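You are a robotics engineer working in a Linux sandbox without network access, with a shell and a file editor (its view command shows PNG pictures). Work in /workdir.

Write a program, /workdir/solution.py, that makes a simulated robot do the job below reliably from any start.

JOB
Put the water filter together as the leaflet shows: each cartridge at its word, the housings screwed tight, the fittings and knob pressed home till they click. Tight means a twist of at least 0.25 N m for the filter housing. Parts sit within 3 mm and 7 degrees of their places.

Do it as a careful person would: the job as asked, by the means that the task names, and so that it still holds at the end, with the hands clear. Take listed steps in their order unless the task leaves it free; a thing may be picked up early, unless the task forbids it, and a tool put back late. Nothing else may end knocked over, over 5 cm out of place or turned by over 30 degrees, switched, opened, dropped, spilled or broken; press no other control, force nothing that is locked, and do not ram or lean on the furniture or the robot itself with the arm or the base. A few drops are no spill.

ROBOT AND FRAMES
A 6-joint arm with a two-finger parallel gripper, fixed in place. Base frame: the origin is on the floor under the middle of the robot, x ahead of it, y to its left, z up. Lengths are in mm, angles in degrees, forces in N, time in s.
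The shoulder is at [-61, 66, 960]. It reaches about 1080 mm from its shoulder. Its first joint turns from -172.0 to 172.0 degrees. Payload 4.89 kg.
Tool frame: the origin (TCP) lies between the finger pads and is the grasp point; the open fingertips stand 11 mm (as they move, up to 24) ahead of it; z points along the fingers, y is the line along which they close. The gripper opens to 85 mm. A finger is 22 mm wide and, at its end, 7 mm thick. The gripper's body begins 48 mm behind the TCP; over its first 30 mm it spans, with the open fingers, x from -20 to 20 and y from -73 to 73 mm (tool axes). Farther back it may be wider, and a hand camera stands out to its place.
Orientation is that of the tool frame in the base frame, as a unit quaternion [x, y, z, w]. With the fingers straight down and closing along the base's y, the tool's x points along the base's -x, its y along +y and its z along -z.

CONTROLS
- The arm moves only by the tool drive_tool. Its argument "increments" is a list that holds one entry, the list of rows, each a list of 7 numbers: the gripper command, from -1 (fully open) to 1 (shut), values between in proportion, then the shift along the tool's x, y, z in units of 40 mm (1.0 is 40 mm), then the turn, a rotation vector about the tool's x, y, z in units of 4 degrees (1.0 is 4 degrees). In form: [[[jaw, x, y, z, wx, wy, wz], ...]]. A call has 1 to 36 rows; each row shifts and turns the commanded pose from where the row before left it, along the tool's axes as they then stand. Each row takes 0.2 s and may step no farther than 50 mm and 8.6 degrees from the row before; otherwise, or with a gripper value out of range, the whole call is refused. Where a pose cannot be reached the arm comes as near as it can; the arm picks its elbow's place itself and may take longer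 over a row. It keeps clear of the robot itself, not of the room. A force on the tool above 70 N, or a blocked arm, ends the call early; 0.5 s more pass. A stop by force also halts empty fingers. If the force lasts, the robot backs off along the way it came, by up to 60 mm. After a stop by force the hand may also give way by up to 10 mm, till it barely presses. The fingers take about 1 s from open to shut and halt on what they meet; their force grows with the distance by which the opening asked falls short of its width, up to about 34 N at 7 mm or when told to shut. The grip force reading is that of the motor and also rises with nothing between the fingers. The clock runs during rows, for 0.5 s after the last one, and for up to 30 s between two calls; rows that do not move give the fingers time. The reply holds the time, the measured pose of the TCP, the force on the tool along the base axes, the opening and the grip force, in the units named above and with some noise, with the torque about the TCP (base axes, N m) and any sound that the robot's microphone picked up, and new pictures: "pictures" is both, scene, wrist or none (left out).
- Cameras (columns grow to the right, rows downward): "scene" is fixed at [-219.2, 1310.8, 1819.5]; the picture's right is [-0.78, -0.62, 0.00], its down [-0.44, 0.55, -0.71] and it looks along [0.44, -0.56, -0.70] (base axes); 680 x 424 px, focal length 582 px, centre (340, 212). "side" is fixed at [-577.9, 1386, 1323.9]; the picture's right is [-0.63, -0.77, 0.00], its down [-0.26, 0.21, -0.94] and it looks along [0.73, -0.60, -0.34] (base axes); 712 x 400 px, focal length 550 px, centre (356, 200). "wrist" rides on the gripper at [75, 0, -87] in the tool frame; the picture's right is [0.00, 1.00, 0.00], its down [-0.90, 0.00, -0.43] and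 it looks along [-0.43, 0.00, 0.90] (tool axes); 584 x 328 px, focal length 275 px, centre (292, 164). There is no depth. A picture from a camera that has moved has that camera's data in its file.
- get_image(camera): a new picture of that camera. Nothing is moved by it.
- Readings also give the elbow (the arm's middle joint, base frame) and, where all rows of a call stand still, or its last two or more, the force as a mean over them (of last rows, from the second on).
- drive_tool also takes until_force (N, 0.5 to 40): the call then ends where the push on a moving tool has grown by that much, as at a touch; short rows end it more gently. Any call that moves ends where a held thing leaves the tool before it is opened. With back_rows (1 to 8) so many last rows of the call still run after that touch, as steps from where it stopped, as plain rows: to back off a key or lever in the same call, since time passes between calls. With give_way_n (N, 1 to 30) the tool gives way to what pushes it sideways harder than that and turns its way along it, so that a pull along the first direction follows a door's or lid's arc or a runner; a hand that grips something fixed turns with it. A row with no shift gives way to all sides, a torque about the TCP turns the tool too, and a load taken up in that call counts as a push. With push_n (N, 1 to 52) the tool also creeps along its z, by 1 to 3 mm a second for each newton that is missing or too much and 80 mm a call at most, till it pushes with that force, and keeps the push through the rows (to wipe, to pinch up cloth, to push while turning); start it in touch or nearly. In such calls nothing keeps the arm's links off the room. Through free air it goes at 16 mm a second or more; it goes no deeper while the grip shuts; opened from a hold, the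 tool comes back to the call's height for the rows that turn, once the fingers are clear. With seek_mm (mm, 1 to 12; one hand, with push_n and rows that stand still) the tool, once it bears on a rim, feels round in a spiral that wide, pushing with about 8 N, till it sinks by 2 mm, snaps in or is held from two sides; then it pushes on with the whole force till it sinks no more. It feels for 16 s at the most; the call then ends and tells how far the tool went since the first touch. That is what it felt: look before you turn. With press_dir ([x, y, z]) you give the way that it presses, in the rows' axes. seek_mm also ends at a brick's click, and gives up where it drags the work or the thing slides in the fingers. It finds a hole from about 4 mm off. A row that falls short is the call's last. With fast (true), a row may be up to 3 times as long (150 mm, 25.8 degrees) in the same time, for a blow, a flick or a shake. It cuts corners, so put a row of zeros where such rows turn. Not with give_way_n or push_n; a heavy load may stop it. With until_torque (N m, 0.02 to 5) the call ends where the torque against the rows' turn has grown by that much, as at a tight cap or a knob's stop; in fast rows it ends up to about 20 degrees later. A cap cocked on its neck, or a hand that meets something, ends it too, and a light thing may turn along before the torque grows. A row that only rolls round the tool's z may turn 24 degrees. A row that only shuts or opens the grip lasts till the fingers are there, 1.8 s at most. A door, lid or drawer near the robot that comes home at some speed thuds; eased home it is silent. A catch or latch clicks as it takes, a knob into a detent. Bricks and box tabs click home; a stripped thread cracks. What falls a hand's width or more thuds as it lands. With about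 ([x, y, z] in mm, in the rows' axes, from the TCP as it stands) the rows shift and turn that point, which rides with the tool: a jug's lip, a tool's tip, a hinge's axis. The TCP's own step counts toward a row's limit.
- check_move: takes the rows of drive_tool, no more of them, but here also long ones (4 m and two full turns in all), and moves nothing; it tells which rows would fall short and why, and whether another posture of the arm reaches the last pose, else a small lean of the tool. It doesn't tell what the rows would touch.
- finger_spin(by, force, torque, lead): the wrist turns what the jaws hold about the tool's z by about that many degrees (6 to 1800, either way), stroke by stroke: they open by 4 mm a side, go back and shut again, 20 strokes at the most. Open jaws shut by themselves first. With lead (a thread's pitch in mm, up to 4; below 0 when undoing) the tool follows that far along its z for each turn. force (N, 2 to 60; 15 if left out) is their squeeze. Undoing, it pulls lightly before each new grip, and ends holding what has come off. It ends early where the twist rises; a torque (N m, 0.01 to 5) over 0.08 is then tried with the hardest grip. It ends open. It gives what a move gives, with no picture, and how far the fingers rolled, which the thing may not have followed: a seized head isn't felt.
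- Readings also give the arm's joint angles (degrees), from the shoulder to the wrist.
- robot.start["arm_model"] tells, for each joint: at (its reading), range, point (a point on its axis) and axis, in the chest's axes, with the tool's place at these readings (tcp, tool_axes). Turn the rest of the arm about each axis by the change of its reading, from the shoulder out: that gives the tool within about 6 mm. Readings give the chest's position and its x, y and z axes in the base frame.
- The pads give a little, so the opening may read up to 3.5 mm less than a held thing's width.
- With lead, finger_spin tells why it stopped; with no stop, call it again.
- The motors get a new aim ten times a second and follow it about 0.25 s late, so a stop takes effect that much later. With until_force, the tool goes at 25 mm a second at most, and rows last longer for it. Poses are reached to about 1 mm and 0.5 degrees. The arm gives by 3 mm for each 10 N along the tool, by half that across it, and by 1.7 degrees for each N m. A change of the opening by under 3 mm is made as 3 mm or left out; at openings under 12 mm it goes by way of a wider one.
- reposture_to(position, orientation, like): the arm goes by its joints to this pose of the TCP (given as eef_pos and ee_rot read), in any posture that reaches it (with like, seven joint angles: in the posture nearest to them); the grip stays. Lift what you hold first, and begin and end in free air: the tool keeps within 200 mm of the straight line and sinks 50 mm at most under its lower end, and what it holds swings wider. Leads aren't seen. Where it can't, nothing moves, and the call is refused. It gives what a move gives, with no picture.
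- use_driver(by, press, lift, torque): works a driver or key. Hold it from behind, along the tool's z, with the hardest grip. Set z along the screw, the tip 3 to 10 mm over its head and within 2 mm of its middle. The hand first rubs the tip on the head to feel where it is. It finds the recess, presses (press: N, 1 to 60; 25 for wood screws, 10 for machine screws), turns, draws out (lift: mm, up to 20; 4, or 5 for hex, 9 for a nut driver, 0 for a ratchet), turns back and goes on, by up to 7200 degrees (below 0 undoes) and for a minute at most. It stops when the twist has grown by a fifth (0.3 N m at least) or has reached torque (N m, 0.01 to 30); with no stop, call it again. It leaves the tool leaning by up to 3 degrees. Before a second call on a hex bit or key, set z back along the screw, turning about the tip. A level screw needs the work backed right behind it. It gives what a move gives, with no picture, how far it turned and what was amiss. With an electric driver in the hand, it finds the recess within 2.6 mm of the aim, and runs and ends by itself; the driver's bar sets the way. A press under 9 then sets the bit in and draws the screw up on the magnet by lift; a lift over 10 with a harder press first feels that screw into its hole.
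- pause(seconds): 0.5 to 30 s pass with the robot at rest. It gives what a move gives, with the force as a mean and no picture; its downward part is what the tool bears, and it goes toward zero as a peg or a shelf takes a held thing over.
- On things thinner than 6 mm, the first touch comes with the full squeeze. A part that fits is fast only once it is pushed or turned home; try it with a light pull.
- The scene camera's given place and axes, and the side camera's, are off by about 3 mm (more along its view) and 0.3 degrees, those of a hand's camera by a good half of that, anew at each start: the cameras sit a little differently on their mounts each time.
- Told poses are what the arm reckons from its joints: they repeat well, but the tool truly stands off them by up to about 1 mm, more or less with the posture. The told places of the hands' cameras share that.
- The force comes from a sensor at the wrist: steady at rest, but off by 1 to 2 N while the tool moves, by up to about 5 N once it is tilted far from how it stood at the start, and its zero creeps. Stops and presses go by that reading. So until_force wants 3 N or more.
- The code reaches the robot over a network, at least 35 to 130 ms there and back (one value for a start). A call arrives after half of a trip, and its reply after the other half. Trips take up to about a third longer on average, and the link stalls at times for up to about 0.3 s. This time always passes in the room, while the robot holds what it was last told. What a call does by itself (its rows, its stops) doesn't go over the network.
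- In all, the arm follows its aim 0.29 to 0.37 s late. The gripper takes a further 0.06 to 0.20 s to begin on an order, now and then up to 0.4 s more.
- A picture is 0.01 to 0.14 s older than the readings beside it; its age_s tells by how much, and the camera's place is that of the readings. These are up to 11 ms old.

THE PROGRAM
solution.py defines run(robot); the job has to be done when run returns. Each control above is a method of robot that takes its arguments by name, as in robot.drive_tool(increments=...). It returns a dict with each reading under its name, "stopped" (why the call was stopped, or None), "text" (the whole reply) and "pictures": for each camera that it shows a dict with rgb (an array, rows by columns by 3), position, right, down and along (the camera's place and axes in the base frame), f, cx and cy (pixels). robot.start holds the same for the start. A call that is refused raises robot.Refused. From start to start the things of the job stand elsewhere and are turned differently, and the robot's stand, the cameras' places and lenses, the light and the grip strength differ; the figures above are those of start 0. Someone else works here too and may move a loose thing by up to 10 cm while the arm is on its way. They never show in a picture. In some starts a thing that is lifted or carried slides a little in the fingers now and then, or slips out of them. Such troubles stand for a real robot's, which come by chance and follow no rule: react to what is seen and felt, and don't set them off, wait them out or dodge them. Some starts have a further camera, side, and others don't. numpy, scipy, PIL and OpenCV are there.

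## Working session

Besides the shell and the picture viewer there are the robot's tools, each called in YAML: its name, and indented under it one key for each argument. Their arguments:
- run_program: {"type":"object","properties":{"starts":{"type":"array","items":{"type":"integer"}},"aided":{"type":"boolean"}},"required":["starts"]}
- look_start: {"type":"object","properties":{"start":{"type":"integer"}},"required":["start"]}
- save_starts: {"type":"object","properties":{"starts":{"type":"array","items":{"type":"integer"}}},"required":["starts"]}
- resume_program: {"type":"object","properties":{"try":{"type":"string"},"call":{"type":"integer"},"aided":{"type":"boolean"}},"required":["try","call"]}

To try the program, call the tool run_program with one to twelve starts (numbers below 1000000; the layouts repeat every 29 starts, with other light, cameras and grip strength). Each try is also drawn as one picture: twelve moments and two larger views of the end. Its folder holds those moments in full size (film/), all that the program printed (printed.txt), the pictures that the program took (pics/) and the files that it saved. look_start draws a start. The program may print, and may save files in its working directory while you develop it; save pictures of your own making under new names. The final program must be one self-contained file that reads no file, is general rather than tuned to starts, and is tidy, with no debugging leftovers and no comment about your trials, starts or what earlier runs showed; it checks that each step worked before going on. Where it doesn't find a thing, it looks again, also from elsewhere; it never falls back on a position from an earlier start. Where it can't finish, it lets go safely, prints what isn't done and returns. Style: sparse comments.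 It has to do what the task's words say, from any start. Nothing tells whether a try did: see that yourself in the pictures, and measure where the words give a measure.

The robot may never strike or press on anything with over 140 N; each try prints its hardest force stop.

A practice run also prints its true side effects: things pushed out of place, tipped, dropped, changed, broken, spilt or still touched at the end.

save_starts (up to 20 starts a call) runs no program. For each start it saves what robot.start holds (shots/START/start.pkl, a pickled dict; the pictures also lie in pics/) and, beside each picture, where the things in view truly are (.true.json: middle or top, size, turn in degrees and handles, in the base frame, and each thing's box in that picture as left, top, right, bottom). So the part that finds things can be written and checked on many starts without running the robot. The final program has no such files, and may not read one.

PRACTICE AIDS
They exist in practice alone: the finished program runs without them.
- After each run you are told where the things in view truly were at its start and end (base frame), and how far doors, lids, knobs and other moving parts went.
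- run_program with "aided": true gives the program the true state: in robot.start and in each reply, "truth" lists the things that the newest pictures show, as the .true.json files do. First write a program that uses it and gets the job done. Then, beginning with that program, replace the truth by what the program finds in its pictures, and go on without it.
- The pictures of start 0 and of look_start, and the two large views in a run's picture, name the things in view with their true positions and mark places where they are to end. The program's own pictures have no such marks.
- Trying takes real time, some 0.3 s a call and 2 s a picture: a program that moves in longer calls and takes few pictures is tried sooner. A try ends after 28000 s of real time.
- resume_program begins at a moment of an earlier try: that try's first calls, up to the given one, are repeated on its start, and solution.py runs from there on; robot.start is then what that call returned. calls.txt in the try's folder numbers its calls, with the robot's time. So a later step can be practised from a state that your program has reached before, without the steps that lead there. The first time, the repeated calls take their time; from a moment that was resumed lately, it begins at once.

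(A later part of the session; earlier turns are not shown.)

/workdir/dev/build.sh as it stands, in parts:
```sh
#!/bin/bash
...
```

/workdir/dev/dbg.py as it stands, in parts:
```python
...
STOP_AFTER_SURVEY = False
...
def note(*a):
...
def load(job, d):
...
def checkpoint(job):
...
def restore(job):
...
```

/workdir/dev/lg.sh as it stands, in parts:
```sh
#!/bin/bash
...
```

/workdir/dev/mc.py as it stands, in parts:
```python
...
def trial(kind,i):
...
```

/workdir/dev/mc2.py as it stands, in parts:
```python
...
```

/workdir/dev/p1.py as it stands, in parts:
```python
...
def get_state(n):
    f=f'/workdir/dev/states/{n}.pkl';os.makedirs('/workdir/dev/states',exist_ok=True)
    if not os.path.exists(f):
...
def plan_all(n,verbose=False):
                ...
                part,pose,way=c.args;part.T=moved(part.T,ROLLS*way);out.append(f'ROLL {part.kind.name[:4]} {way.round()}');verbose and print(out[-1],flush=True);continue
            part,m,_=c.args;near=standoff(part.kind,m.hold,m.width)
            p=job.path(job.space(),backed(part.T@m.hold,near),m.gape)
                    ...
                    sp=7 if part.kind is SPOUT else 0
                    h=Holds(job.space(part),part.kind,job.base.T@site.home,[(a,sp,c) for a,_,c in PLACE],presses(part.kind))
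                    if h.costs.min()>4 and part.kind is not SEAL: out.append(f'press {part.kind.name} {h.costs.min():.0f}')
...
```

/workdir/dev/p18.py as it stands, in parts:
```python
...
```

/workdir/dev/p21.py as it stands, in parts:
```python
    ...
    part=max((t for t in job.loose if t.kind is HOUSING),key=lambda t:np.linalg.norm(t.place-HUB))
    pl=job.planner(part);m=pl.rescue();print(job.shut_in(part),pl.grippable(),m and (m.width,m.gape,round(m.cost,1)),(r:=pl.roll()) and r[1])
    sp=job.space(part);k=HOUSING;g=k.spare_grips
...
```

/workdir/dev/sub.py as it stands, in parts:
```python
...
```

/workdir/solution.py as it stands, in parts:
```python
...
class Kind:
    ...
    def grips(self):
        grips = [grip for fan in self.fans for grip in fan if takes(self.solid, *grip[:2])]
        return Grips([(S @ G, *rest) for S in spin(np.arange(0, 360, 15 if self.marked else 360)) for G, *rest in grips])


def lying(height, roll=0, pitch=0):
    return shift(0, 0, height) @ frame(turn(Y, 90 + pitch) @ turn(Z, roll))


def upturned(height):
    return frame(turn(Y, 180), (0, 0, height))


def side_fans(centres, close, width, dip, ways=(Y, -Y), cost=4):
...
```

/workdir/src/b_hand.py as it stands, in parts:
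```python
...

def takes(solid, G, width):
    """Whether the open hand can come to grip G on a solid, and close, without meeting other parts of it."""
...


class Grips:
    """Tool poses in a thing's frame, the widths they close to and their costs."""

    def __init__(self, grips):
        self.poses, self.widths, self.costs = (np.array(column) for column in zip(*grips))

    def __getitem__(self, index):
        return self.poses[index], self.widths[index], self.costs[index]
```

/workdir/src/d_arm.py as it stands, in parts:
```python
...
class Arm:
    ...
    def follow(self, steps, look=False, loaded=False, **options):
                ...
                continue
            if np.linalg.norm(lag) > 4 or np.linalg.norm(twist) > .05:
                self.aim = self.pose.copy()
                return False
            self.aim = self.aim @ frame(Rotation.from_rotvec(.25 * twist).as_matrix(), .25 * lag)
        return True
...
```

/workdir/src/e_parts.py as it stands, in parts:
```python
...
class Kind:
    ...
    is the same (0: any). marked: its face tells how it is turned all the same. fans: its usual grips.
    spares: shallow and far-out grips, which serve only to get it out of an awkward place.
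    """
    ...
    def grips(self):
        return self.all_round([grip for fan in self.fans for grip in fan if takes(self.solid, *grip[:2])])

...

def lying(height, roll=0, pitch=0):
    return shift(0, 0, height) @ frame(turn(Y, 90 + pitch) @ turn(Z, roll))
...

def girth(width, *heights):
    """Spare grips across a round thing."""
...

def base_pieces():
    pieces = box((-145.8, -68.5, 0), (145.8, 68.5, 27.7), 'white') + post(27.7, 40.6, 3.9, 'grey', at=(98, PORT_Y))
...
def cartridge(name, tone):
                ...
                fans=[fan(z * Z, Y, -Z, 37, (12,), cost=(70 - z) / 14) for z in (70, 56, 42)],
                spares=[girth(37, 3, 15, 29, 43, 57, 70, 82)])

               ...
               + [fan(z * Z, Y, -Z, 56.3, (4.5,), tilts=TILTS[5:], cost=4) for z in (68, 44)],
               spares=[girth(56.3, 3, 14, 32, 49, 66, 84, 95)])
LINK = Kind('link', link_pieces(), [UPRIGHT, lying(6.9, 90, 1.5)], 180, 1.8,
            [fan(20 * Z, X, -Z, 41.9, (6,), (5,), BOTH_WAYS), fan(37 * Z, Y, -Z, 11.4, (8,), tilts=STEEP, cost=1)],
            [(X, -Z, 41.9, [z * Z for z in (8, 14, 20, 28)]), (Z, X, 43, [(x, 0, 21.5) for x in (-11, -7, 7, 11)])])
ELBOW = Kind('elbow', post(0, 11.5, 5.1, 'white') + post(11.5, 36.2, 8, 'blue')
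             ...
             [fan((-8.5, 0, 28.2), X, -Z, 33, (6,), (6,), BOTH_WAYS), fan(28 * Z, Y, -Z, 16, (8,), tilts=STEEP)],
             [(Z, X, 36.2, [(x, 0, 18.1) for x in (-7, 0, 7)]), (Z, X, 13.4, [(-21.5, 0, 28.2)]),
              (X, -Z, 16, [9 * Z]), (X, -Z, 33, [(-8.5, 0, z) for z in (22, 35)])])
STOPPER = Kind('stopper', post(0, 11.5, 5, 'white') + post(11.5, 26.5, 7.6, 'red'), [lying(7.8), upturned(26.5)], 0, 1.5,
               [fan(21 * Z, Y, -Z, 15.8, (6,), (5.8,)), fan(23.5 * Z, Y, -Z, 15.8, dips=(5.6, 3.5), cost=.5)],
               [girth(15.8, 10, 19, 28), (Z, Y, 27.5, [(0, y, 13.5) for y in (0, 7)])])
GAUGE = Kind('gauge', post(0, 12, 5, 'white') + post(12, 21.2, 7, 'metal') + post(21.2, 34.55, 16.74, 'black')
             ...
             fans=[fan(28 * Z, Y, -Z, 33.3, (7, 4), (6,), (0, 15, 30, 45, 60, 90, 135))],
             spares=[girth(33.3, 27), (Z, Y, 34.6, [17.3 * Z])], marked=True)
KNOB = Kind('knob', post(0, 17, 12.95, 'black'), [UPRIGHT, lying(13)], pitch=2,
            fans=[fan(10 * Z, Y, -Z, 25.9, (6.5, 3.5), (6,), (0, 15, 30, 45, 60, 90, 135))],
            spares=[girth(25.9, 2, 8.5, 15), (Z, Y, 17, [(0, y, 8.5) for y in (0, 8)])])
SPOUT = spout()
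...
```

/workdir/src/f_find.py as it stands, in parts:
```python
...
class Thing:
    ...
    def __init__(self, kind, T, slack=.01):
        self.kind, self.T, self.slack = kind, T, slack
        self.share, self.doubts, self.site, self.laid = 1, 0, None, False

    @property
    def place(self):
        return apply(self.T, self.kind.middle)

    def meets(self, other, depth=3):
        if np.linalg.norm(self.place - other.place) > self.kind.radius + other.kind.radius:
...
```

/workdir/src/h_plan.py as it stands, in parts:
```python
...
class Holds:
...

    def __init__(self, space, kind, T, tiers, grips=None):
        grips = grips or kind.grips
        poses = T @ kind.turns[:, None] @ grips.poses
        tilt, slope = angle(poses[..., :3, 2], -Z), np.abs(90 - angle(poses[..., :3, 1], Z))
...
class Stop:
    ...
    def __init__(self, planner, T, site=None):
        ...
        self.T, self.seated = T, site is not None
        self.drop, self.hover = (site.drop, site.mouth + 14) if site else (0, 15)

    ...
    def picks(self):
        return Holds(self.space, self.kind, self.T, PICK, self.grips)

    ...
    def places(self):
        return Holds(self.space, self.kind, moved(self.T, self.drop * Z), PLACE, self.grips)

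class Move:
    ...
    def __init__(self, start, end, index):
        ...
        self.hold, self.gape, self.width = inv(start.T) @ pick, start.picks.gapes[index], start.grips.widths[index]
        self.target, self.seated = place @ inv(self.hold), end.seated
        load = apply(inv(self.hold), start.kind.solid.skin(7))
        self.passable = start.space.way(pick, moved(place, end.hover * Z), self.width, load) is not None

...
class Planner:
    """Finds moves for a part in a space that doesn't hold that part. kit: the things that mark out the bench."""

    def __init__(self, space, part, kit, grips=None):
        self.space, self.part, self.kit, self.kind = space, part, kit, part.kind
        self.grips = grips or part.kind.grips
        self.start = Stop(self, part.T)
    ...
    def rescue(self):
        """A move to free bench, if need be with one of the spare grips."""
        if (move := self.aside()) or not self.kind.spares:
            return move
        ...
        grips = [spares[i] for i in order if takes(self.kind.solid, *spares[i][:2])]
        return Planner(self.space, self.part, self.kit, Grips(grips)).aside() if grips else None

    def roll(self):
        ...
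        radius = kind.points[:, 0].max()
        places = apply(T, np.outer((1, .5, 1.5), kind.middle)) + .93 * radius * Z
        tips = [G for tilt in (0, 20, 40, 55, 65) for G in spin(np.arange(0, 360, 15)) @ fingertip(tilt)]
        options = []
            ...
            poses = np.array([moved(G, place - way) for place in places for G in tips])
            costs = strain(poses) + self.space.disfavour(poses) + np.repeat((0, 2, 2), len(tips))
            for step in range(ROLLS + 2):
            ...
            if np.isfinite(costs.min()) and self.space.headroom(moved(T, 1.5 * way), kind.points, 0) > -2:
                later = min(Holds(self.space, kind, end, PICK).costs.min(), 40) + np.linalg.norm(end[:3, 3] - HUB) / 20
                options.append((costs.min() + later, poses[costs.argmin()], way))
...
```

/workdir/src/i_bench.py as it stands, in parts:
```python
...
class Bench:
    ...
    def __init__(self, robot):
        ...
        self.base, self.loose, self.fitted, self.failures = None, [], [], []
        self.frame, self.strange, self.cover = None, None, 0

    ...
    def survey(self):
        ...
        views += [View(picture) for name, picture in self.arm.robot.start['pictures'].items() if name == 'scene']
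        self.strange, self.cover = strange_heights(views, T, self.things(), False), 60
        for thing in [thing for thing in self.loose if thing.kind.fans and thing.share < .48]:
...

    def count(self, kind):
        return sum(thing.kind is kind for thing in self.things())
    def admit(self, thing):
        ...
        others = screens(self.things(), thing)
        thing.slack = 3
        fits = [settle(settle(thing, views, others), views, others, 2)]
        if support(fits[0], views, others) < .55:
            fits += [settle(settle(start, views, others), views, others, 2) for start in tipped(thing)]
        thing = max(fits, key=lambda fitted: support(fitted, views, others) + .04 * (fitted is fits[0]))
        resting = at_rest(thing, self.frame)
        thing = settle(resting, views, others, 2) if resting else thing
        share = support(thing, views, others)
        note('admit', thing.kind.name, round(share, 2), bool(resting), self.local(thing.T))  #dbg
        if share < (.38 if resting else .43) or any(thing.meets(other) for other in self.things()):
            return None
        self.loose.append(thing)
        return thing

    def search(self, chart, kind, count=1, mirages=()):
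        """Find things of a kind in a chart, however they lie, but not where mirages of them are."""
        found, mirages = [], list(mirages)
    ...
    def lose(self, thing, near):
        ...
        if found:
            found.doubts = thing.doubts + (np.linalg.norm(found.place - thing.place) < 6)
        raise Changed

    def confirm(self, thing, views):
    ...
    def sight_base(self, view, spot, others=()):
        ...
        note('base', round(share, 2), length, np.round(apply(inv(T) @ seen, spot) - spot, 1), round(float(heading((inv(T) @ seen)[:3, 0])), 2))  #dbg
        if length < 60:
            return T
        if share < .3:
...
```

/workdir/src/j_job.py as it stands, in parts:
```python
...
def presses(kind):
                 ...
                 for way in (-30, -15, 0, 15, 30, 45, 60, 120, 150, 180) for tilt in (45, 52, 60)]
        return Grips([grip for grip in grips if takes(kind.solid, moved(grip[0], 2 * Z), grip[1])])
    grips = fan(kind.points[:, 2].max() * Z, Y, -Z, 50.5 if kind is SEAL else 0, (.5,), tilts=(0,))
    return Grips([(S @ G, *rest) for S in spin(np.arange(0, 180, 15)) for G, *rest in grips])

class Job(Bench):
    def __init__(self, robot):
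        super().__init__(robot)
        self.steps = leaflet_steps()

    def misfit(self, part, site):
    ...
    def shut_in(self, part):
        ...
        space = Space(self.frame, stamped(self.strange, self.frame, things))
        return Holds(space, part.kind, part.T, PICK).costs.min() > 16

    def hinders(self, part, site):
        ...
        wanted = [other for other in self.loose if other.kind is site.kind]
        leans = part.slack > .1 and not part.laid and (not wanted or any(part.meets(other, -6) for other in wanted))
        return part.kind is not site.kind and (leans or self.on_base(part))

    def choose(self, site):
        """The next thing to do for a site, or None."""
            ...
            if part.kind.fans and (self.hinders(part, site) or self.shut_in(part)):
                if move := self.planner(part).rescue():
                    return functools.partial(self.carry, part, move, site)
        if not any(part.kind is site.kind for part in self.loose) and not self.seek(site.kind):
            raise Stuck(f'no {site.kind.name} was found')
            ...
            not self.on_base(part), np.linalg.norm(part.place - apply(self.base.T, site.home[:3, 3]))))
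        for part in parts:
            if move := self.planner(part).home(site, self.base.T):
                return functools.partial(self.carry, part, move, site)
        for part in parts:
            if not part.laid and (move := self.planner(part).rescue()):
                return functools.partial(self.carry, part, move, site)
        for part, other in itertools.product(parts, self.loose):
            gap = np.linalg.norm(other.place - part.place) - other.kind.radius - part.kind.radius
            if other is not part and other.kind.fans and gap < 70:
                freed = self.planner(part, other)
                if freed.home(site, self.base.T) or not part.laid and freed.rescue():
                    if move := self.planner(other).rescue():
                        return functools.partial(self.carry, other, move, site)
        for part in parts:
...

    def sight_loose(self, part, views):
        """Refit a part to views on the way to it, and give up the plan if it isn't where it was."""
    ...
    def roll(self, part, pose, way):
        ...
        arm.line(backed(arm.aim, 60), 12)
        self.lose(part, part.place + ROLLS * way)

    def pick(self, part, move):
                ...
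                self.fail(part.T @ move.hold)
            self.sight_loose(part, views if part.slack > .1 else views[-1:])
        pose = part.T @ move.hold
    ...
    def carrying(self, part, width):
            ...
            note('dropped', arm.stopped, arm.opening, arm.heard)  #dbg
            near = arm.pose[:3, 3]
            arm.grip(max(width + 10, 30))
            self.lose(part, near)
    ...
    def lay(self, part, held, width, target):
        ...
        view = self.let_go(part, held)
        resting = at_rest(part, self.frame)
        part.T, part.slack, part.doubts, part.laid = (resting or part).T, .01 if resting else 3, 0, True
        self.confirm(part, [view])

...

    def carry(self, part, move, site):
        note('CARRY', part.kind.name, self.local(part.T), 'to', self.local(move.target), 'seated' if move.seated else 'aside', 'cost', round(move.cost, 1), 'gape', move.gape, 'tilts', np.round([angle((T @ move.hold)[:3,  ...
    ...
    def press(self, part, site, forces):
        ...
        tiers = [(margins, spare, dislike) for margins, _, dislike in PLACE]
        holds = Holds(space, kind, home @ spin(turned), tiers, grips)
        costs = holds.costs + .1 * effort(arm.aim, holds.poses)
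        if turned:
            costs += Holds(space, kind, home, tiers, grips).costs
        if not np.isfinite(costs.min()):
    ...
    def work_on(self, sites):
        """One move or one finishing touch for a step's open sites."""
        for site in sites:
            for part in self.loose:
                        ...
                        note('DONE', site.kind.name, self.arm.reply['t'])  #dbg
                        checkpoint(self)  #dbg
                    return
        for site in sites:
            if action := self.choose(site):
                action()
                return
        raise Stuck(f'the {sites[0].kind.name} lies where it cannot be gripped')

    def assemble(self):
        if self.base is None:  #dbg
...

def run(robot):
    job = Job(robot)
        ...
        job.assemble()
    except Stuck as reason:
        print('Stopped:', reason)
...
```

```bash
cat > /tmp/ed5.py <<'EOF'
import sys; sys.path.insert(0,'/workdir/dev')
from sub import *
sub('b_hand','''
    def __getitem__(self, index):
        return self.poses[index], self.widths[index], self.costs[index]
''','')
sub('b_hand','def takes(','''def nips(centre, close, width):
    """Grips from all round that take a point with the very end or a corner of the pads."""
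    grips = []
    for tilt, y in itertools.product(range(0, 360, 15), (close, -close)):
        z = turn(close, tilt) @ across(close)[0]
        R = np.column_stack([np.cross(y, z), y, z])
        grips += [(frame(R, centre - R @ (x, 0, tip_reach(width) - depth)), width, 18 / depth + abs(x) / 4)
                  for x in (-8, 0, 8) for depth in (2.5, 4, 6)]
    return grips


def takes(''')
span('e_parts','''        return self.all_round([grip for fan in''','def lying','''        grips = [grip for fan in self.fans for grip in fan if takes(self.solid, *grip[:2])]
        return Grips([(S @ G, *rest) for S in spin(np.arange(0, 360, 15 if self.marked else 360)) for G, *rest in grips])

    def spare_grips(self):
        """Lists of shallow grips, which serve only to get the thing out of an awkward place."""
        turns = range(0, 360, 15) if self.marked else (0, 5, 10) if self.radius > 40 else (0,)
        for S, (close, width, centres) in itertools.product(spin(turns), self.spares):
            for centre in centres:
                yield [(S @ G, *rest) for G, *rest in nips(np.array(centre), close, width)]


''')
sub('e_parts','''spares: shallow and far-out grips, which serve only to get it out of an awkward place.''','''spares: further closing axes, each with its width and the points on which it may close.''')
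span('e_parts','def girth(','def base_pieces','')
sub('e_parts','spares=[girth(37, 3, 15, 29, 43, 57, 70, 82)])','spares=[(Y, 37, [z * Z for z in (9, 31, 54, 76)])])')
sub('e_parts','spares=[girth(56.3, 3, 14, 32, 49, 66, 84, 95)])','spares=[(Y, 56.3, [z * Z for z in (10, 36, 62, 88)])])')
sub('e_parts','[(X, -Z, 41.9, [z * Z for z in (8, 14, 20, 28)]), (Z, X, 43, [(x, 0, 21.5) for x in (-11, -7, 7, 11)])])','[(X, 41.9, [16 * Z, 22 * Z]), (Z, 43, [(x, 0, 21.5) for x in (-8, 8)])])')
sub('e_parts','''[(Z, X, 36.2, [(x, 0, 18.1) for x in (-7, 0, 7)]), (Z, X, 13.4, [(-21.5, 0, 28.2)]),
              (X, -Z, 16, [9 * Z]), (X, -Z, 33, [(-8.5, 0, z) for z in (22, 35)])])''','''[(Z, 36.2, [18.1 * Z]), (Z, 13.4, [(-17, 0, 28.2)]), (X, 16, [15 * Z]), (X, 33, [(-8.5, 0, 28.2)])])''')
sub('e_parts','[girth(15.8, 10, 19, 28), (Z, Y, 27.5, [(0, y, 13.5) for y in (0, 7)])])','[(Y, 15.8, [15 * Z, 21 * Z]), (Z, 27.5, [13.5 * Z])])')
sub('e_parts','spares=[girth(33.3, 27), (Z, Y, 34.6, [17.3 * Z])]','spares=[(Y, 33.3, [26 * Z]), (Z, 34.6, [17.3 * Z])]')
sub('e_parts','spares=[girth(25.9, 2, 8.5, 15), (Z, Y, 17, [(0, y, 8.5) for y in (0, 8)])])','spares=[(Y, 25.9, [8.5 * Z]), (Z, 17, [8.5 * Z])])')
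span('h_plan','''        if (move := self.aside()) or not self.kind.spares:''','''        return Planner(self.space, self.part, self.kit, Grips''','''        if move := self.aside():
            return move
        options = []
        for grips in self.kind.spare_grips():
            costs = Holds(self.space, self.kind, self.part.T, PICK, Grips(grips)).costs
            options += [(cost + grip[2], grip) for cost, grip in zip(costs, grips) if np.isfinite(cost)]
        options.sort(key=lambda option: option[0])
        grips = [grip for _, grip in options[:30] + options[30::len(options) // 120 + 1] if takes(self.kind.solid, *grip[:2])]
''')
sub('h_plan','np.outer((1, .5, 1.5), kind.middle)','np.outer((1, .6, 1.4, .25, 1.75), kind.middle)')
sub('h_plan','for tilt in (0, 20, 40, 55, 65) for','for tilt in (0, 20, 35, 40, 45, 50, 60) for')
sub('h_plan','np.repeat((0, 2, 2), len(tips))','np.repeat((0, 1, 1, 3, 3), len(tips))')
EOF
python /tmp/ed5.py; cd /workdir/dev; export OMP_NUM_THREADS=1; sed -i '/^    sp=job.space/,$d' p21.py; sed -i 's/(m.width,m.gape,round(m.cost,1))/(m.width,m.gape,round(m.cost,1),apply(m.hold,tip_reach(m.width)*Z),angle((part.T@m.hold)[:3,2],-Z))/' p21.py;  (python mc.py 40 link stopper silt > /tmp/m1.txt 2>&1 &  (python mc.py 40 gauge elbow knob; time python p21.py;python p18.py) > /tmp/m2.txt 2>&1; wait); cat /tmp/m1.txt /tmp/m2.txt
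```

```text
link 116 ungrippable 2 of 40 [7, 27] {'rescue': 13, 'neighbour': 0, 'roll': 0} 23
stopper 100 ungrippable 25 of 40 [0, 4, 8, 12, 13, 14, 15, 16, 18, 19, 21, 22, 23, 24, 26, 27, 29, 31, 32, 33, 34, 35, 36, 37, 39] {'rescue': 2, 'neighbour': 0, 'roll': 5} 49
silt 66 ungrippable 0 of 40 [] {'rescue': 5, 'neighbour': 1, 'roll': 2} 23
gauge 912 ungrippable 20 of 40 [0, 3, 4, 8, 10, 13, 14, 15, 16, 19, 21, 23, 26, 28, 29, 32, 33, 36, 37, 39] {'rescue': 9, 'neighbour': 0, 'roll': 1} 64
elbow 116 ungrippable 0 of 40 [] {'rescue': 18, 'neighbour': 0, 'roll': 0} 16
knob 38 ungrippable 0 of 40 [] {'rescue': 5, 'neighbour': 0, 'roll': 1} 20
True False (np.float64(56.3), np.float64(63.3), np.float64(25.7), array([ 3.05,  2.14, 19.28]), np.float64(37.72158027405407)) [-10.63   3.26   0.  ]
True False (np.float64(56.3), np.float64(63.3), np.float64(25.7), array([ 3.05,  2.14, 19.28]), np.float64(37.72158027405407)) [-10.63   3.26   0.  ]
True False None [-10.63   3.26   0.  ]
True False (np.float64(56.3), np.float64(68.3), np.float64(23.6), array([ 0.28,  0.2 , 18.37]), np.float64(37.69499747281982)) [-10.63   3.25   0.  ]

real	0m4.116s
user	0m3.969s
sys	0m0.144s
link False (np.int64(43), np.float64(61.0), np.float64(5.3)) 0.4 None
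mineral cartridge False (np.int64(37), np.float64(55.0), np.float64(3.2)) 2.9 None
housing False None 0.6 [-10.63   3.26   0.  ]
elbow False (np.int64(33), np.float64(45.0), np.float64(8.0)) 0.5 None
```

```bash
cd /workdir/dev; cat > p22.py <<'EOF'
from mc import *
for K,i in ((GAUGE,3),(GAUGE,4),(STOPPER,4),(STOPPER,8)):
  job,site,part=trial(K,i);print(job.local(part.T))
  pl=job.planner(part);T=[];G=[]
  for g in K.spare_grips():
    h=Holds(pl.space,K,part.T,PICK,Grips(g));ok=np.isfinite(h.costs);T+=list(angle(h.poses[ok][:,:3,2],-Z).round());G+=[x for x,o in zip(g,ok) if o]
  print(np.unique(T,return_counts=True))
  G=[g for g,t in zip(G,T) if t>20];print(len(G));G=[g for g in G if takes(K.solid,*g[:2])];print(len(G))
  if G:
    p=Planner(pl.space,part,pl.kit,Grips(G));print([len(s) for s in p.bench_stops()],p.aside())
EOF
OMP_NUM_THREADS=1 python p22.py
```

```text
(array([172.2,  65.1,  34.7]), 'tilt', 180.0, 'yaw', -104.8)
(array([ 0., 15., 30., 45.]), array([108,  88,  44,  16]))
60
60
[0, 0, 0, 0, 0, 0, 0] None
(array([-76.9,  99. ,  34.7]), 'tilt', 180.0, 'yaw', 95.7)
(array([15., 30.]), array([46, 48]))
48
48
[0, 0, 0, 0, 0, 0, 0] None
(array([-44.8, 138.5,  26.5]), 'tilt', 180.0, 'yaw', 73.2)
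(array([ 0., 15., 30., 45., 60.]), array([30, 36, 24, 20,  6]))
50
50
[0, 0, 0, 0, 0, 0, 0] None
(array([ 36.9, 144.4,  26.6]), 'tilt', 180.0, 'yaw', 140.9)
(array([ 0., 15., 30., 45.]), array([30, 36, 24, 18]))
42
42
[0, 0, 0, 0, 0, 0, 0] None
```

```bash
cat > /tmp/ed6.py <<'EOF'
import sys; sys.path.insert(0,'/workdir/dev')
from sub import *
sub('h_plan','if site else (0, 15)','if site else (planner.drop, 15 + planner.drop)')
sub('h_plan','''    def __init__(self, space, part, kit, grips=None):
        self.space, self.part, self.kit, self.kind = space, part, kit, part.kind
''','''    def __init__(self, space, part, kit, grips=None, drop=0):
        self.space, self.part, self.kit, self.kind, self.drop = space, part, kit, part.kind, drop
''')
sub('h_plan','''    """Finds moves for a part in a space that doesn't hold that part. kit: the things that mark out the bench."""''','''    """Finds moves for a part in a space that doesn't hold that part.

    kit: the things that mark out the bench. drop: from how high over the bench the part may be let go.
    """''')
sub('h_plan','''        return Planner(self.space, self.part, self.kit, Grips(grips)).aside() if grips else None
''','''        moves = (Planner(self.space, self.part, self.kit, Grips(grips), drop).aside() for drop in (0, 7) if grips)
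        return next(filter(None, moves), None)
''')
sub('h_plan','''        self.target, self.seated = place @ inv(self.hold), end.seated
''','''        self.target, self.seated = place @ inv(self.hold), end.seated
        self.firm = start.grips.costs[index] < 7
''')
# ---- job
sub('j_job','''                if move := self.planner(part).rescue():
                    return functools.partial(self.carry, part, move, site)
        if not any''','''                if action := self.clear_away(part):
                    return action
        if not any''')
span('j_job','''        for part in parts:
            if not part.laid and (move''','''    def sight_loose''','''        for part in parts:
            if not part.laid and (move := self.planner(part).rescue()) and move.firm:
                return functools.partial(self.carry, part, move)
        for part, other in itertools.product(parts, self.loose):
            gap = np.linalg.norm(other.place - part.place) - other.kind.radius - part.kind.radius
            if other is not part and other.kind.fans and gap < 70:
                freed = self.planner(part, other)
                if freed.home(site, self.base.T) or not part.laid and freed.aside():
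                    if action := self.clear_away(other):
                        return action
        return next(filter(None, (self.clear_away(part) for part in parts if not part.laid)), None)

''')
sub('j_job','''    def choose(self, site):''','''    def clear_away(self, part):
        """An action that takes a part to free bench, or rolls it towards a place where it can be taken; or None."""
        planner = self.planner(part)
        move = planner.rescue()
        if not (move and move.firm) and part.rolls < 3 and (stroke := planner.roll()):
            return functools.partial(self.roll, part, *stroke)
        return move and functools.partial(self.carry, part, move)

    def choose(self, site):''')
sub('j_job','def carry(self, part, move, site):','def carry(self, part, move, site=None):')
sub('j_job','''        self.lose(part, part.place + ROLLS * way)''','''        part.rolls += 1
        self.lose(part, part.place + ROLLS * way)''')
sub('f_find','self.share, self.doubts, self.site, self.laid = 1, 0, None, False','self.share, self.doubts, self.rolls, self.site, self.laid = 1, 0, 0, None, False')
sub('i_bench','''            found.doubts = thing.doubts + (np.linalg.norm(found.place - thing.place) < 6)
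''','''            found.doubts = thing.doubts + (np.linalg.norm(found.place - thing.place) < 6)
            found.rolls, found.laid = thing.rolls, thing.laid and np.linalg.norm(found.place - thing.place) < 15
''')
EOF
python /tmp/ed6.py; cd /workdir/dev; sed -i 's/part,m,_=c.args/part,m=c.args[:2]/' p1.py; export OMP_NUM_THREADS=1; (python mc.py 40 stopper > /tmp/m1.txt 2>&1 &  (python mc.py 40 gauge) > /tmp/m2.txt 2>&1; wait); cat /tmp/m1.txt /tmp/m2.txt; python mc2.py link [7,27]
```

```text
stopper 100 ungrippable 4 of 40 [19, 24, 32, 37] {'rescue': 23, 'neighbour': 0, 'roll': 5} 57
gauge 912 ungrippable 16 of 40 [0, 3, 4, 8, 10, 13, 15, 16, 19, 21, 23, 28, 29, 33, 37, 39] {'rescue': 13, 'neighbour': 0, 'roll': 1} 54
```

View /tmp/v.png

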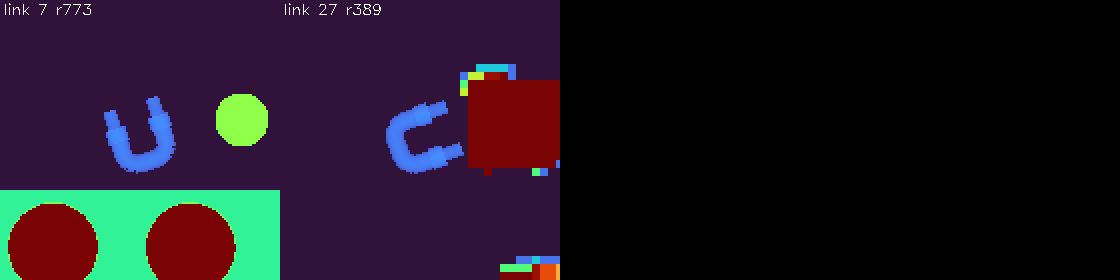

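```bash
cat > /tmp/ed7.py <<'EOF'
import sys; sys.path.insert(0,'/workdir/dev')
from sub import *
sub('b_hand','''    """Tool poses in a thing's frame, the widths they close to and their costs."""

    def __init__(self, grips):
''','''    """Tool poses in a thing's frame, the widths they close to and their costs. Each holds at any of the turns."""

    def __init__(self, grips, turns):
        self.turns = turns
''')
sub('e_parts','''np.arange(0, 360, 15 if self.marked else 360)) for G, *rest in grips])
''','''np.arange(0, 360, 15 if self.marked else 360)) for G, *rest in grips],
                     self.turns)
''')
span('e_parts','''
    def spare_grips(self):''','''

def lying''','')
sub('h_plan','poses = T @ kind.turns[:, None] @ grips.poses','poses = T @ grips.turns[:, None] @ grips.poses')
sub('h_plan','''    def __init__(self, space, kind, T, tiers, grips=None):
        grips = grips or kind.grips
''','''    def __init__(self, space, grips, T, tiers):
''')
sub('h_plan','Holds(self.space, self.kind, self.T, PICK, self.grips)','Holds(self.space, self.grips, self.T, PICK)')
sub('h_plan','Holds(self.space, self.kind, moved(self.T, self.drop * Z), PLACE, self.grips)','Holds(self.space, self.grips, moved(self.T, self.drop * Z), PLACE)')
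sub('h_plan','Holds(self.space, kind, end, PICK)','Holds(self.space, kind.grips, end, PICK)')
span('h_plan','''        options = []
        for grips in self.kind.spare_grips():''','''        return next(filter(None, moves), None)''','''        kind, options = self.kind, []
        turns = spin(np.arange(0, 360, kind.repeat or (5 if kind.radius > 40 else 15)))
        for close, width, centres in kind.spares:
            for centre in centres:
                grips = nips(np.array(centre), close, width)
                costs = Holds(self.space, Grips(grips, turns), self.part.T, PICK).costs
                options += [(cost + grip[2], grip) for cost, grip in zip(costs, grips) if np.isfinite(cost)]
        options.sort(key=lambda option: option[0])
        grips = [grip for _, grip in options[:30] + options[30::len(options) // 120 + 1] if takes(kind.solid, *grip[:2])]
        moves = (Planner(self.space, self.part, self.kit, Grips(grips, turns), drop).aside() for drop in (0, 7) if grips)
''')
sub('j_job','if takes(kind.solid, moved(grip[0], 2 * Z), grip[1])])','if takes(kind.solid, moved(grip[0], 2 * Z), grip[1])], kind.turns)')
sub('j_job','''for S in spin(np.arange(0, 180, 15)) for G, *rest in grips])''','''for S in spin(np.arange(0, 180, 15)) for G, *rest in grips], kind.turns)''')
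sub('j_job','Holds(space, part.kind, part.T, PICK)','Holds(space, part.kind.grips, part.T, PICK)')
sub('j_job','Holds(space, kind, home @ spin(turned), tiers, grips)','Holds(space, grips, home @ spin(turned), tiers)')
sub('j_job','Holds(space, kind, home, tiers, grips)','Holds(space, grips, home, tiers)')
EOF
python /tmp/ed7.py; cd /workdir/dev; sed -i 's/Holds(job.space(part),part.kind,job.base.T@site.home,\[(a,sp,c) for a,_,c in PLACE\],presses(part.kind))/Holds(job.space(part),presses(part.kind),job.base.T@site.home,[(a,sp,c) for a,_,c in PLACE])/' p1.py; export OMP_NUM_THREADS=1; (python mc.py 40 silt housing > /tmp/m1.txt 2>&1 &  (python mc.py 40 gauge; python p21.py) > /tmp/m2.txt 2>&1; wait); cat /tmp/m1.txt /tmp/m2.txt
```

```text
silt 66 ungrippable 0 of 40 [] {'rescue': 5, 'neighbour': 1, 'roll': 2} 34
housing 100 ungrippable 0 of 40 [] {'rescue': 2, 'neighbour': 0, 'roll': 0} 19
gauge 912 ungrippable 3 of 40 [15, 19, 21] {'rescue': 26, 'neighbour': 0, 'roll': 1} 42
True False (np.float64(56.3), np.float64(63.3), np.float64(24.8), array([ 3.05,  2.14, 19.28]), np.float64(37.721580274054055)) [-10.63   3.26   0.  ]
True False (np.float64(56.3), np.float64(63.3), np.float64(24.9), array([ 3.05,  2.14, 19.28]), np.float64(37.721580274054055)) [-10.63   3.26   0.  ]
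True False None [-10.63   3.26   0.  ]
True False (np.float64(56.3), np.float64(68.3), np.float64(22.8), array([ 0.28,  0.2 , 18.37]), np.float64(37.694997472819814)) [-10.63   3.25   0.  ]
```

```bash
cat > /tmp/ed8.py <<'EOF'
import sys; sys.path.insert(0,'/workdir/dev')
from sub import *
span('i_bench','''        self.strange, self.cover = strange_heights(views, T, self.things(), False), 60''','''    def count(self, kind):''','''        self.strange = strange_heights(views, T, self.things(), False)
        self.take_stock(chart)
        self.strange = strange_heights(views, T, self.things(), all(self.count(kind) == count for kind, count in KIT))

    def review(self):
        """Look over the bench again, for a part that falls may knock others about."""
        note('REVIEW')  #dbg
        self.cover, self.disturbed = 60, False
        views = self.tour(TOUR, self.space())
        self.refind_base(views)
        for thing in self.loose:
            near, others = best_views(views, thing, 4), screens(self.things(), thing)
            if near and thing.kind.fans and not thing.site:
                thing.share = support(settle(thing, near, others, 2), near, others)
        note('shares', [(t.kind.name[:4], round(float(t.share), 2)) for t in self.loose if t.share < .48])  #dbg
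        self.take_stock(Chart(views, self.frame, *AREA))

    def take_stock(self, chart):
        """Look closely at the parts that showed poorly, and search for those that are missing."""
        self.cover = 60
        for thing in [thing for thing in self.loose if thing.kind.fans and thing.share < .48]:
            self.loose.remove(thing)
            self.admit(thing)
        for kind, count in KIT:
            if self.count(kind) < count:
                self.search(chart, kind, count - self.count(kind))
        self.cover = 0

''')
sub('i_bench','self.frame, self.strange, self.cover = None, None, 0','self.frame, self.strange, self.cover, self.disturbed = None, None, 0, False')
span('i_bench','''        thing.slack = 3
        fits =''','''        note('admit',''','''        thing.slack = 3

        def refined(start):
            return settle(settle(start, views, others), views, others, 2)

        def shown(fitted):
            return support(fitted, views, others) + .08 * fitted.rests

        fits = [refined(thing)]
        if shown(fits[0]) < .55:
            fits.append(max(map(refined, tipped(thing)), key=shown))
        fits += [settle(rest, views, others, 2) for start in (thing, *fits) if (rest := at_rest(start, self.frame))]
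        thing = max(fits, key=lambda fitted: shown(fitted) + .04 * (fitted is fits[0]))
        thing.slack, share = min(thing.slack, .2), support(thing, views, others)
        resting = thing.rests  #dbg
''')
sub('i_bench','if share < (.38 if resting else .43) or','if share < (.38 if thing.rests else .43) or')
sub('f_find','''    def meets(self''','''    @property
    def rests(self):
        return self.slack < .1

    def meets(self''')
sub('j_job','leans = part.slack > .1 and not part.laid','leans = not part.rests and not part.laid')
sub('j_job','views if part.slack > .1 else views[-1:]','views[-1:] if part.rests else views')
sub('i_bench','''        if length < 60:
            return T''','''        if length < 60 or length < 125 and .16 < share < .3:
            return T''')
sub('j_job','''        resting = at_rest(part, self.frame)
        part.T, part.slack, part.doubts, part.laid = (resting or part).T, .01 if resting else 3, 0, True
        self.confirm(part, [view])''','''        resting, part.doubts, part.laid = at_rest(part, self.frame), 0, True
        if not resting:
            self.lose(part, part.place)
        part.T, part.slack = resting.T, resting.slack
        self.confirm(part, [view])''')
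sub('j_job','''            near = arm.pose[:3, 3]
''','''            near, part.laid, self.disturbed = arm.pose[:3, 3], False, True
''')
sub('j_job','''        """One move or one finishing touch for a step's open sites."""
''','''        """One move or one finishing touch for a step's open sites. False if there is none to make."""
        if self.disturbed:
            self.review()
''')
sub('j_job','''                        checkpoint(self)  #dbg
                    return
''','''                        checkpoint(self)  #dbg
                    return True
''')
span('j_job','''                action()
                return
''','''    def assemble''','''                action()
                return True
        return False

''')
span('j_job','    def assemble(self):','def run(robot):','''    def do_step(self, step):
        standstills = 0
        for _ in range(10 * len(step) + 6):
            sites = [site for site in step if site not in self.fitted]
            if not sites:
                return
            if self.arm.reply['t'] > LIMIT: raise Stuck('time')  #dbg
            with contextlib.suppress(Changed):
                if not self.work_on(sites):
                    standstills += 1
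                    if standstills > 2:
                        raise Stuck(f'the {sites[0].kind.name} lies where it cannot be gripped')
                    self.failures.clear()
                    self.disturbed = True
        if any(site not in self.fitted for site in step):
            raise Stuck(f'the {sites[0].kind.name} did not go home')

    def assemble(self):
        if self.base is not None: self.survey = lambda: None  #dbg
        self.survey()
        checkpoint(self)  #dbg
        if STOP_AFTER_SURVEY: return  #dbg
        self.extent = [Thing(thing.kind, thing.T) for thing in self.things()]
        for step in self.steps:
            self.do_step(step)

    def withdraw(self):
        """Set down whatever is still in the hand, and lift the hand clear."""
        arm = self.arm
        if arm.jaws == 0 and arm.opening > 3:
            arm.line(moved(arm.aim, (TABLE - arm.aim[2, 3]) * Z), 4, loaded=True, until_force=5)
            arm.grip(arm.opening + 10)
        arm.line(moved(arm.aim, max(TABLE + 260 - arm.aim[2, 3], 20) * Z), 25)


''')
sub('j_job','except Stuck as reason:','except (Stuck, robot.Refused) as reason:')
sub('j_job','''        self.steps = leaflet_steps()
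''','''        self.steps, self.extent = leaflet_steps(), []
''')
sub('d_arm','''            if np.linalg.norm(lag) > 4 or np.linalg.norm(twist) > .05:
''','''            if np.linalg.norm(lag) > 4 or np.linalg.norm(twist) > .05:
                note('SHORT', np.round(lag, 1), self.reply['text'][:600].replace('\\n', ' | '))  #dbg
''')
EOF
python /tmp/ed8.py; cd /workdir/dev; cat > e13.py <<'EOF'


class Clumsy(Job):
    rng = np.random.default_rng(int(os.getcwd().split('start')[-1]) if 'start' in os.getcwd() else 0)
    dropped = []

    def bring(self, part, held, width, target):
        name = part.kind.name.split()[-1]
        if self.dropped.count(name) < 1 and self.rng.random() < CHANCE.get(name, .3):
            space, pose = self.space(part), target @ inv(held)
            path = self.path(space, pose, width, apply(held, part.kind.solid.skin(7)))
            if path is not None and len(path) > 8:
                k = self.rng.integers(4, min(len(path) - 2, 12))
                self.dropped.append(name)
                note('LET FALL', name, k, len(path), self.local(path[k] @ held))
                self.arm.follow(path[:k] + [width + (4 if part.kind is SEAL else 14)] + path[k:k + 2])
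                self.arm.line(moved(self.arm.aim, 25 * Z))
                self.arm.grip(0)
                self.carrying(part, width)
                note('STILL HELD')
        return Job.bring(self, part, held, width, target)


CHANCE = dict(seal=.45, cartridge=.55, housing=.45, link=.3)
LIMIT = 2300


def run(robot):
    job = Clumsy(robot)
    restore(job)
    try:
        job.assemble()
    except Stuck as reason:
        print('Stopped:', reason)
    job.withdraw()
    print(job.dropped, len(job.fitted))
EOF
cd /workdir; dev/build.sh; export OMP_NUM_THREADS=1; cd dev; (python p1.py "[29,30,33,35,36,38,41,43,45,49,50,54,56]" > /tmp/m1.txt 2>&1 & python p1.py "[60,61,63,66,68,69,71,73,75,80,81,82,84]" > /tmp/m2.txt 2>&1; wait); cat /tmp/m1.txt /tmp/m2.txt | cut -c1-330
```

```text
2432 solution.py
29 0 hous>table(11,29/29,w56) stop>table(14,0/0,w16) elbo>port(18,29/60,w33) spou>table(15,4/4,w9,5s) | 20 moves 28s
30 1 hous>table(11,10/9,w56) stop(13,29/60,w16) elbo>table(3,0/0,w36) elbo>port(16,45/45,w33) spou>table(14,4/4,w9,4s) | 20 moves 22s
33 4 hous(16,35/70,w56) stop>table(16,14/14,w16) elbo>table(22,0/0,w33) elbo>port(16,38/51,w33) spou>port(14,34/59,w9) | 20 moves 18s
35 6 elbo>port(17,30/59,w33) | 17 moves 14s
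36 7 stop>table(14,0/0,w16) elbo>port(16,37/52,w33) | 18 moves 16s
38 9 hous>table(18,15/21,w56) elbo>table(5,15/14,w36) elbo>port(17,30/60,w33) spou>port(13,24/70,w9) | 20 moves 19s
41 12 hous>table(11,15/15,w56) elbo>port(17,30/60,w33) spou>port(15,24/70,w9) | 19 moves 14s
43 14 ROLL hous [-4. 10. -0.] hous>table(23,33/30,w56) ROLL knob [-5. -0.  0.] stop(13,29/60,w16) elbo>port(18,29/60,w33) knob>table(26,33/29,w26) | 21 moves 22s
45 16 hous>table(14,30/29,w56) hous>table(25,30/0,w56) stop(14,29/59,w16) elbo>table(22,0/0,w33) elbo>port(16,45/44,w33) | 20 moves 16s
49 20 stop>table(16,0/0,w16) elbo>port(18,29/59,w33) spou>table(14,4/4,w9) | 19 moves 14s
50 21 ROLL hous [-11.   3.   0.] hous>table(18,28/14,w56) hous>table(11,4/0,w56) hous>table(10,14/15,w56) link>table(9,0/0,w11) stop>table(5,0/0,w28) elbo>port(17,37/52,w33) | 23 moves 20s
54 25 hous>table(15,15/0,w56) hous(14,29/60,w56) link>table(5,1/1,w43) stop>table(19,14/14,w16) elbo>table(32,0/0,w33) elbo>port(16,45/44,w33) | 21 moves 18s
56 27 spou>table(10,33/10,w9) hous>table(9,0/0,w56) elbo>table(22,0/0,w33) elbo>port(16,45/44,w33) spou>port(13,34/59,w9) | 21 moves 20s
60 2 link>table(10,14/14,w11) stop>table(18,9/9,w16) elbo>table(24,0/0,w33) elbo>port(17,37/52,w33) spou>table(19,4/4,w9,4s) | 21 moves 33s
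61 3 stop>table(14,0/0,w16) elbo>table(5,0/0,w33) elbo>table(14,0/0,w33) spou>port(15,34/59,w9) | 20 moves 19s
63 5 hous>table(10,15/14,w56,5s) link(15,45/44,w42) stop(16,29/59,w16) elbo>table(5,0/0,w13) elbo>port(15,51/37,w33) spou>table(19,4/4,w9,4s) | 20 moves 27s
66 8 hous(16,35/70,w56) stop>table(17,29/29,w16) elbo>table(23,9/9,w33) elbo>port(17,37/52,w33) | 19 moves 18s
68 10 hous>table(9,14/14,w56,5s) elbo>table(5,14/14,w36) elbo>port(15,52/37,w33) spou>port(14,34/60,w9) | 20 moves 17s
69 11 stop>table(13,15/15,w16) elbo>table(5,14/14,w36) elbo>port(17,29/59,w33) | 19 moves 14s
71 13 hous(22,35/70,w56) hous>table(13,29/30,w56) stop>table(13,0/0,w16) elbo>table(23,0/0,w33) elbo>port(17,44/45,w33) | 20 moves 17s
73 15 elbo>port(20,29/59,w33) spou>port(15,24/70,w9) | 18 moves 12s
75 17 seal(15,0/0,w6) hous>table(22,31/10,w56) link>table(9,0/0,w11) stop>table(19,15/15,w16) elbo>table(23,14/15,w33) elbo>port(16,37/52,w33) FAIL knob
80 22 hous>table(22,21/14,w56) stop>table(19,14/15,w16) elbo>table(24,0/0,w33) elbo>port(17,44/44,w33) spou>port(14,34/59,w9) | 21 moves 19s
81 23 hous>table(17,21/15,w56) stop>table(12,0/0,w16) elbo>port(17,30/59,w33) spou>table(13,25/25,w16) | 20 moves 17s
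82 24 hous>table(16,29/30,w56) stop>table(17,14/14,w16) elbo>table(25,0/0,w33) elbo>port(16,44/45,w33) spou>port(15,24/69,w9) | 21 moves 17s
84 26 hous>table(11,29/29,w56) hous>table(12,14/15,w56) link>table(9,14/14,w11) stop>table(15,0/0,w16) elbo>port(17,30/60,w33) spou>table(14,25/26,w16) | 22 moves 26s
```

```bash
cd /workdir; sed -i 's|width, 18 / depth + abs(x) / 4)|width, 24 / depth + abs(x) / 4)|' src/b_hand.py; sed -i 's|self.firm = start.grips.costs\[index\] < 7|self.firm = start.grips.costs[index] < 9|' src/h_plan.py; cd dev; cat > p23.py <<'EOF'
from p16 import *
for job in (jobat('027',133,0),jobat('027',130,0)):
    print([(job.local(t.T),t.slack) for t in job.loose if t.kind is KNOB])
ims=[]
for n in (75,43):
    d=get_state(n);job=Job(Dummy);load(job,d);print([(job.local(t.T),t.slack) for t in job.loose if t.kind is KNOB]);ims.append(draw(job,.75).copy())
ims.append(draw(jobat('027',133,0),.75).copy());ims.append(draw(jobat('027',130,0),.75).copy())
rp.save(ims,2)
EOF
OMP_NUM_THREADS=1 python p23.py; W=140 ./lg.sh 027 133 | grep knob; W=140 ./lg.sh 027 130 | grep knob
```

```text
[]
[((array([ 246.8, -146.7,    9.3]), 'tilt', 19.0, 'yaw', -0.6), 3)]
[((array([-140.8, -135. ,   -0. ]), 'tilt', 0.0, 'yaw', 0.0), 0.01)]
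[((array([-387.3,   49. ,   13. ]), 'tilt', 90.0, 'yaw', -89.0), 0.01)]
admit knob 0.27 False ([-140. , -137.4, -5.9]), tilt, 10.1, yaw, 0.1)
admit knob 0.31 False ([-141.9, -142.6, 2.3]), tilt, 34.4, yaw, -6.1)
admit knob 0.34 False ([-141.2, -143.6, 5.9]), tilt, 62.5, yaw, 70.8)
seek knob None
admit knob 0.87 True ([132. , -181.3, 0.4]), tilt, 0.1, yaw, 0.4)
CARRY knob ([132. , -181.3, 0.4]), tilt, 0.1, yaw, 0.4) to ([98., -42., 30.]), tilt, 0.0, yaw, 15.0) seated cost 4.2 gape 43.9 tilts [15. 15
confirm knob 0.66 [-1. -0.8 -0. ] 0.0
confirm knob 0.64 [-0.4 0. -0. ] 0.0
pick knob short 0.4 None opening 26.0 25.9 F [-1.79 0.72 1.06]
load knob 0.63 [0.1 0.2 0.1][-0.4 0.1 0.1] slid 0.85 [0.2 0.4 0.6][-0.7 0.3 0.2] SLID
insert knob 0 0
seated knob 0.6 1 [0.1 -0.5 0.2 0. ]
seated knob 0.49 1 [0.1 0.3 0.3 0. ]
seated knob 0.32 1 [0.1 -0.9 0.1 0. ]
DONE knob 1073.2
admit knob 0.56 False ([246.8, -146.7, 9.3]), tilt, 19.0, yaw, -0.6)
CARRY knob ([245.7, -146.7, 9.2]), tilt, 18.9, yaw, -0.8) to ([98., -42., 30.]), tilt, 0.0, yaw, 30.0) seated cost 4.7 gape 43.9 tilts [4. 1
confirm knob 0.52 [0.4 -5. 3.4] 2.9
CARRY knob ([245.8, -141.7, 12.7]), tilt, 19.5, yaw, 0.1) to ([98., -42., 30.]), tilt, 0.0, yaw, 30.0) seated cost 2.4 gape 43.9 tilts [5. 1
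confirm knob 0.59 [-2.9 4.8 2.1] 8.2
CARRY knob ([248.1, -147.6, 15. ]), tilt, 25.0, yaw, -1.2) to ([98., -42., 30.]), tilt, 0.0, yaw, 45.0) seated cost 2.5 gape 43.9 tilts [10.
confirm knob 0.59 [-0.3 3.9 1.5] 2.7
CARRY knob ([248.7, -151.3, 16.5]), tilt, 24.9, yaw, -0.3) to ([98., -42., 30.]), tilt, 0.0, yaw, 30.0) seated cost 2.8 gape 43.9 tilts [10.
confirm knob 0.53 [-0. -4.5 -1. ] 6.5
CARRY knob ([248.5, -147.7, 15.9]), tilt, 30.5, yaw, -0.9) to ([98., -42., 30.]), tilt, 0.0, yaw, 45.0) seated cost 2.5 gape 43.9 tilts [16.
confirm knob 0.62 [-0. 2.7 0.3] 3.4
confirm knob 0.57 [1.3 -1.6 0.2] 4.5
pick knob short 0.4 None opening 0.0 25.9 F [-0.58 0.86 2.05]
seek knob [280.32 -408.86 763.77]
admit knob 0.12 True ([336.1, -280.6, 12.7]), tilt, 90.1, yaw, -133.4)
admit knob 0.29 True ([248.9, -150.6, 12.9]), tilt, 90.0, yaw, 149.3)
admit knob 0.23 False ([438.6, -208.7, 57.1]), tilt, 97.5, yaw, -93.2)
admit knob 0.33 False ([246.1, -134.8, 17.1]), tilt, 119.7, yaw, -146.1)
admit knob 0.51 True ([240.7, -144.3, -0.1]), tilt, 0.1, yaw, -0.2)
CARRY knob ([240.7, -144.3, -0.1]), tilt, 0.1, yaw, -0.2) to ([98., -42., 30.]), tilt, 0.0, yaw, -30.0) seated cost 4.4 gape 43.9 tilts [15.
confirm knob 0.69 [-0.6 0.1 -0. ] 0.0
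confirm knob 0.63 [-0. -0.1 -0. ] 0.0
pick knob short 0.6 None opening 25.5 25.9 F [-0.53 1.16 -0.19]
load knob 0.75 [0.1 0.1 0.2][-0.1 0.1 0. ] slid 0.77 [0.1 0.2 0.5][-0.5 0.3 0.1] 
insert knob 0 0
seated knob 0.59 1 [0.1 0.9 0. 0. ]
seated knob 0.58 1 [0.1 1.4 0.4 0. ]
seated knob 0.59 1 [0.1 -0.5 0.4 0. ]
DONE knob 1077.1
```

View /tmp/v.png

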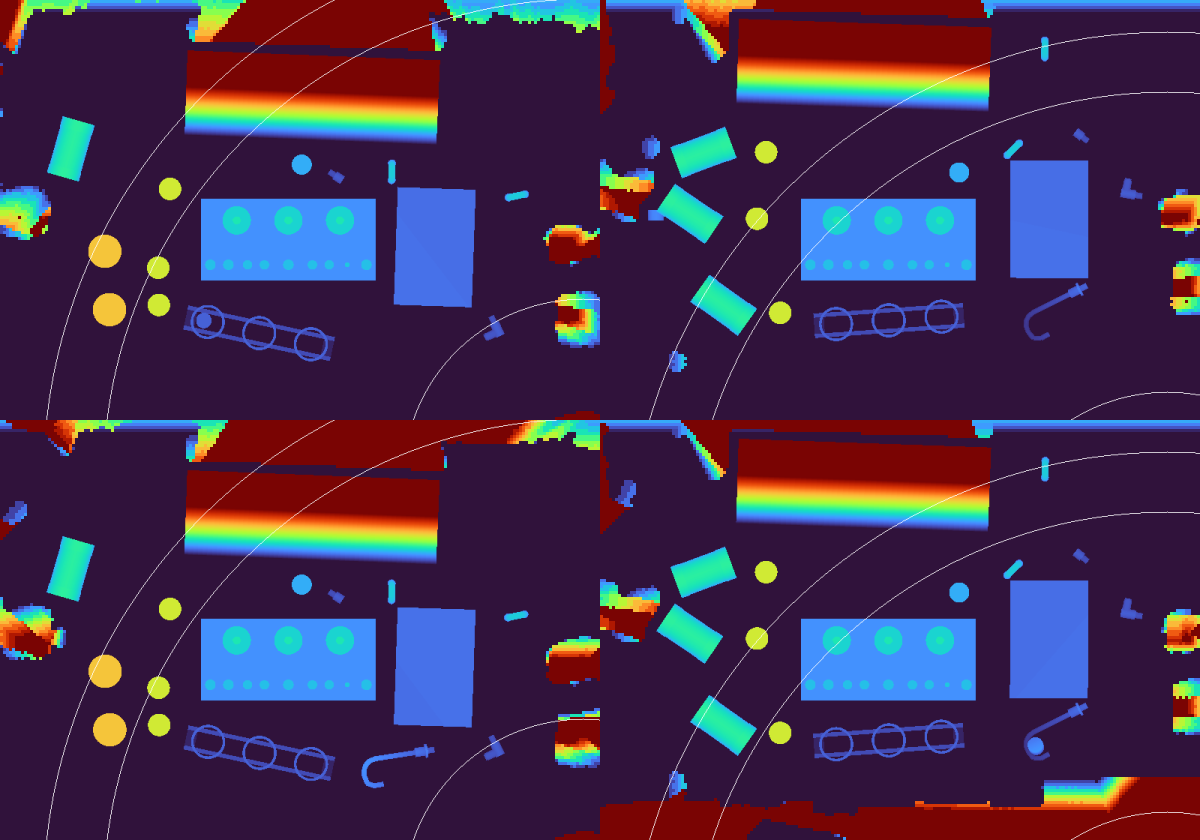

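```bash
cd /workdir; dev/build.sh "$(cat dev/e13.py)"
```

```text
2468 solution.py
```

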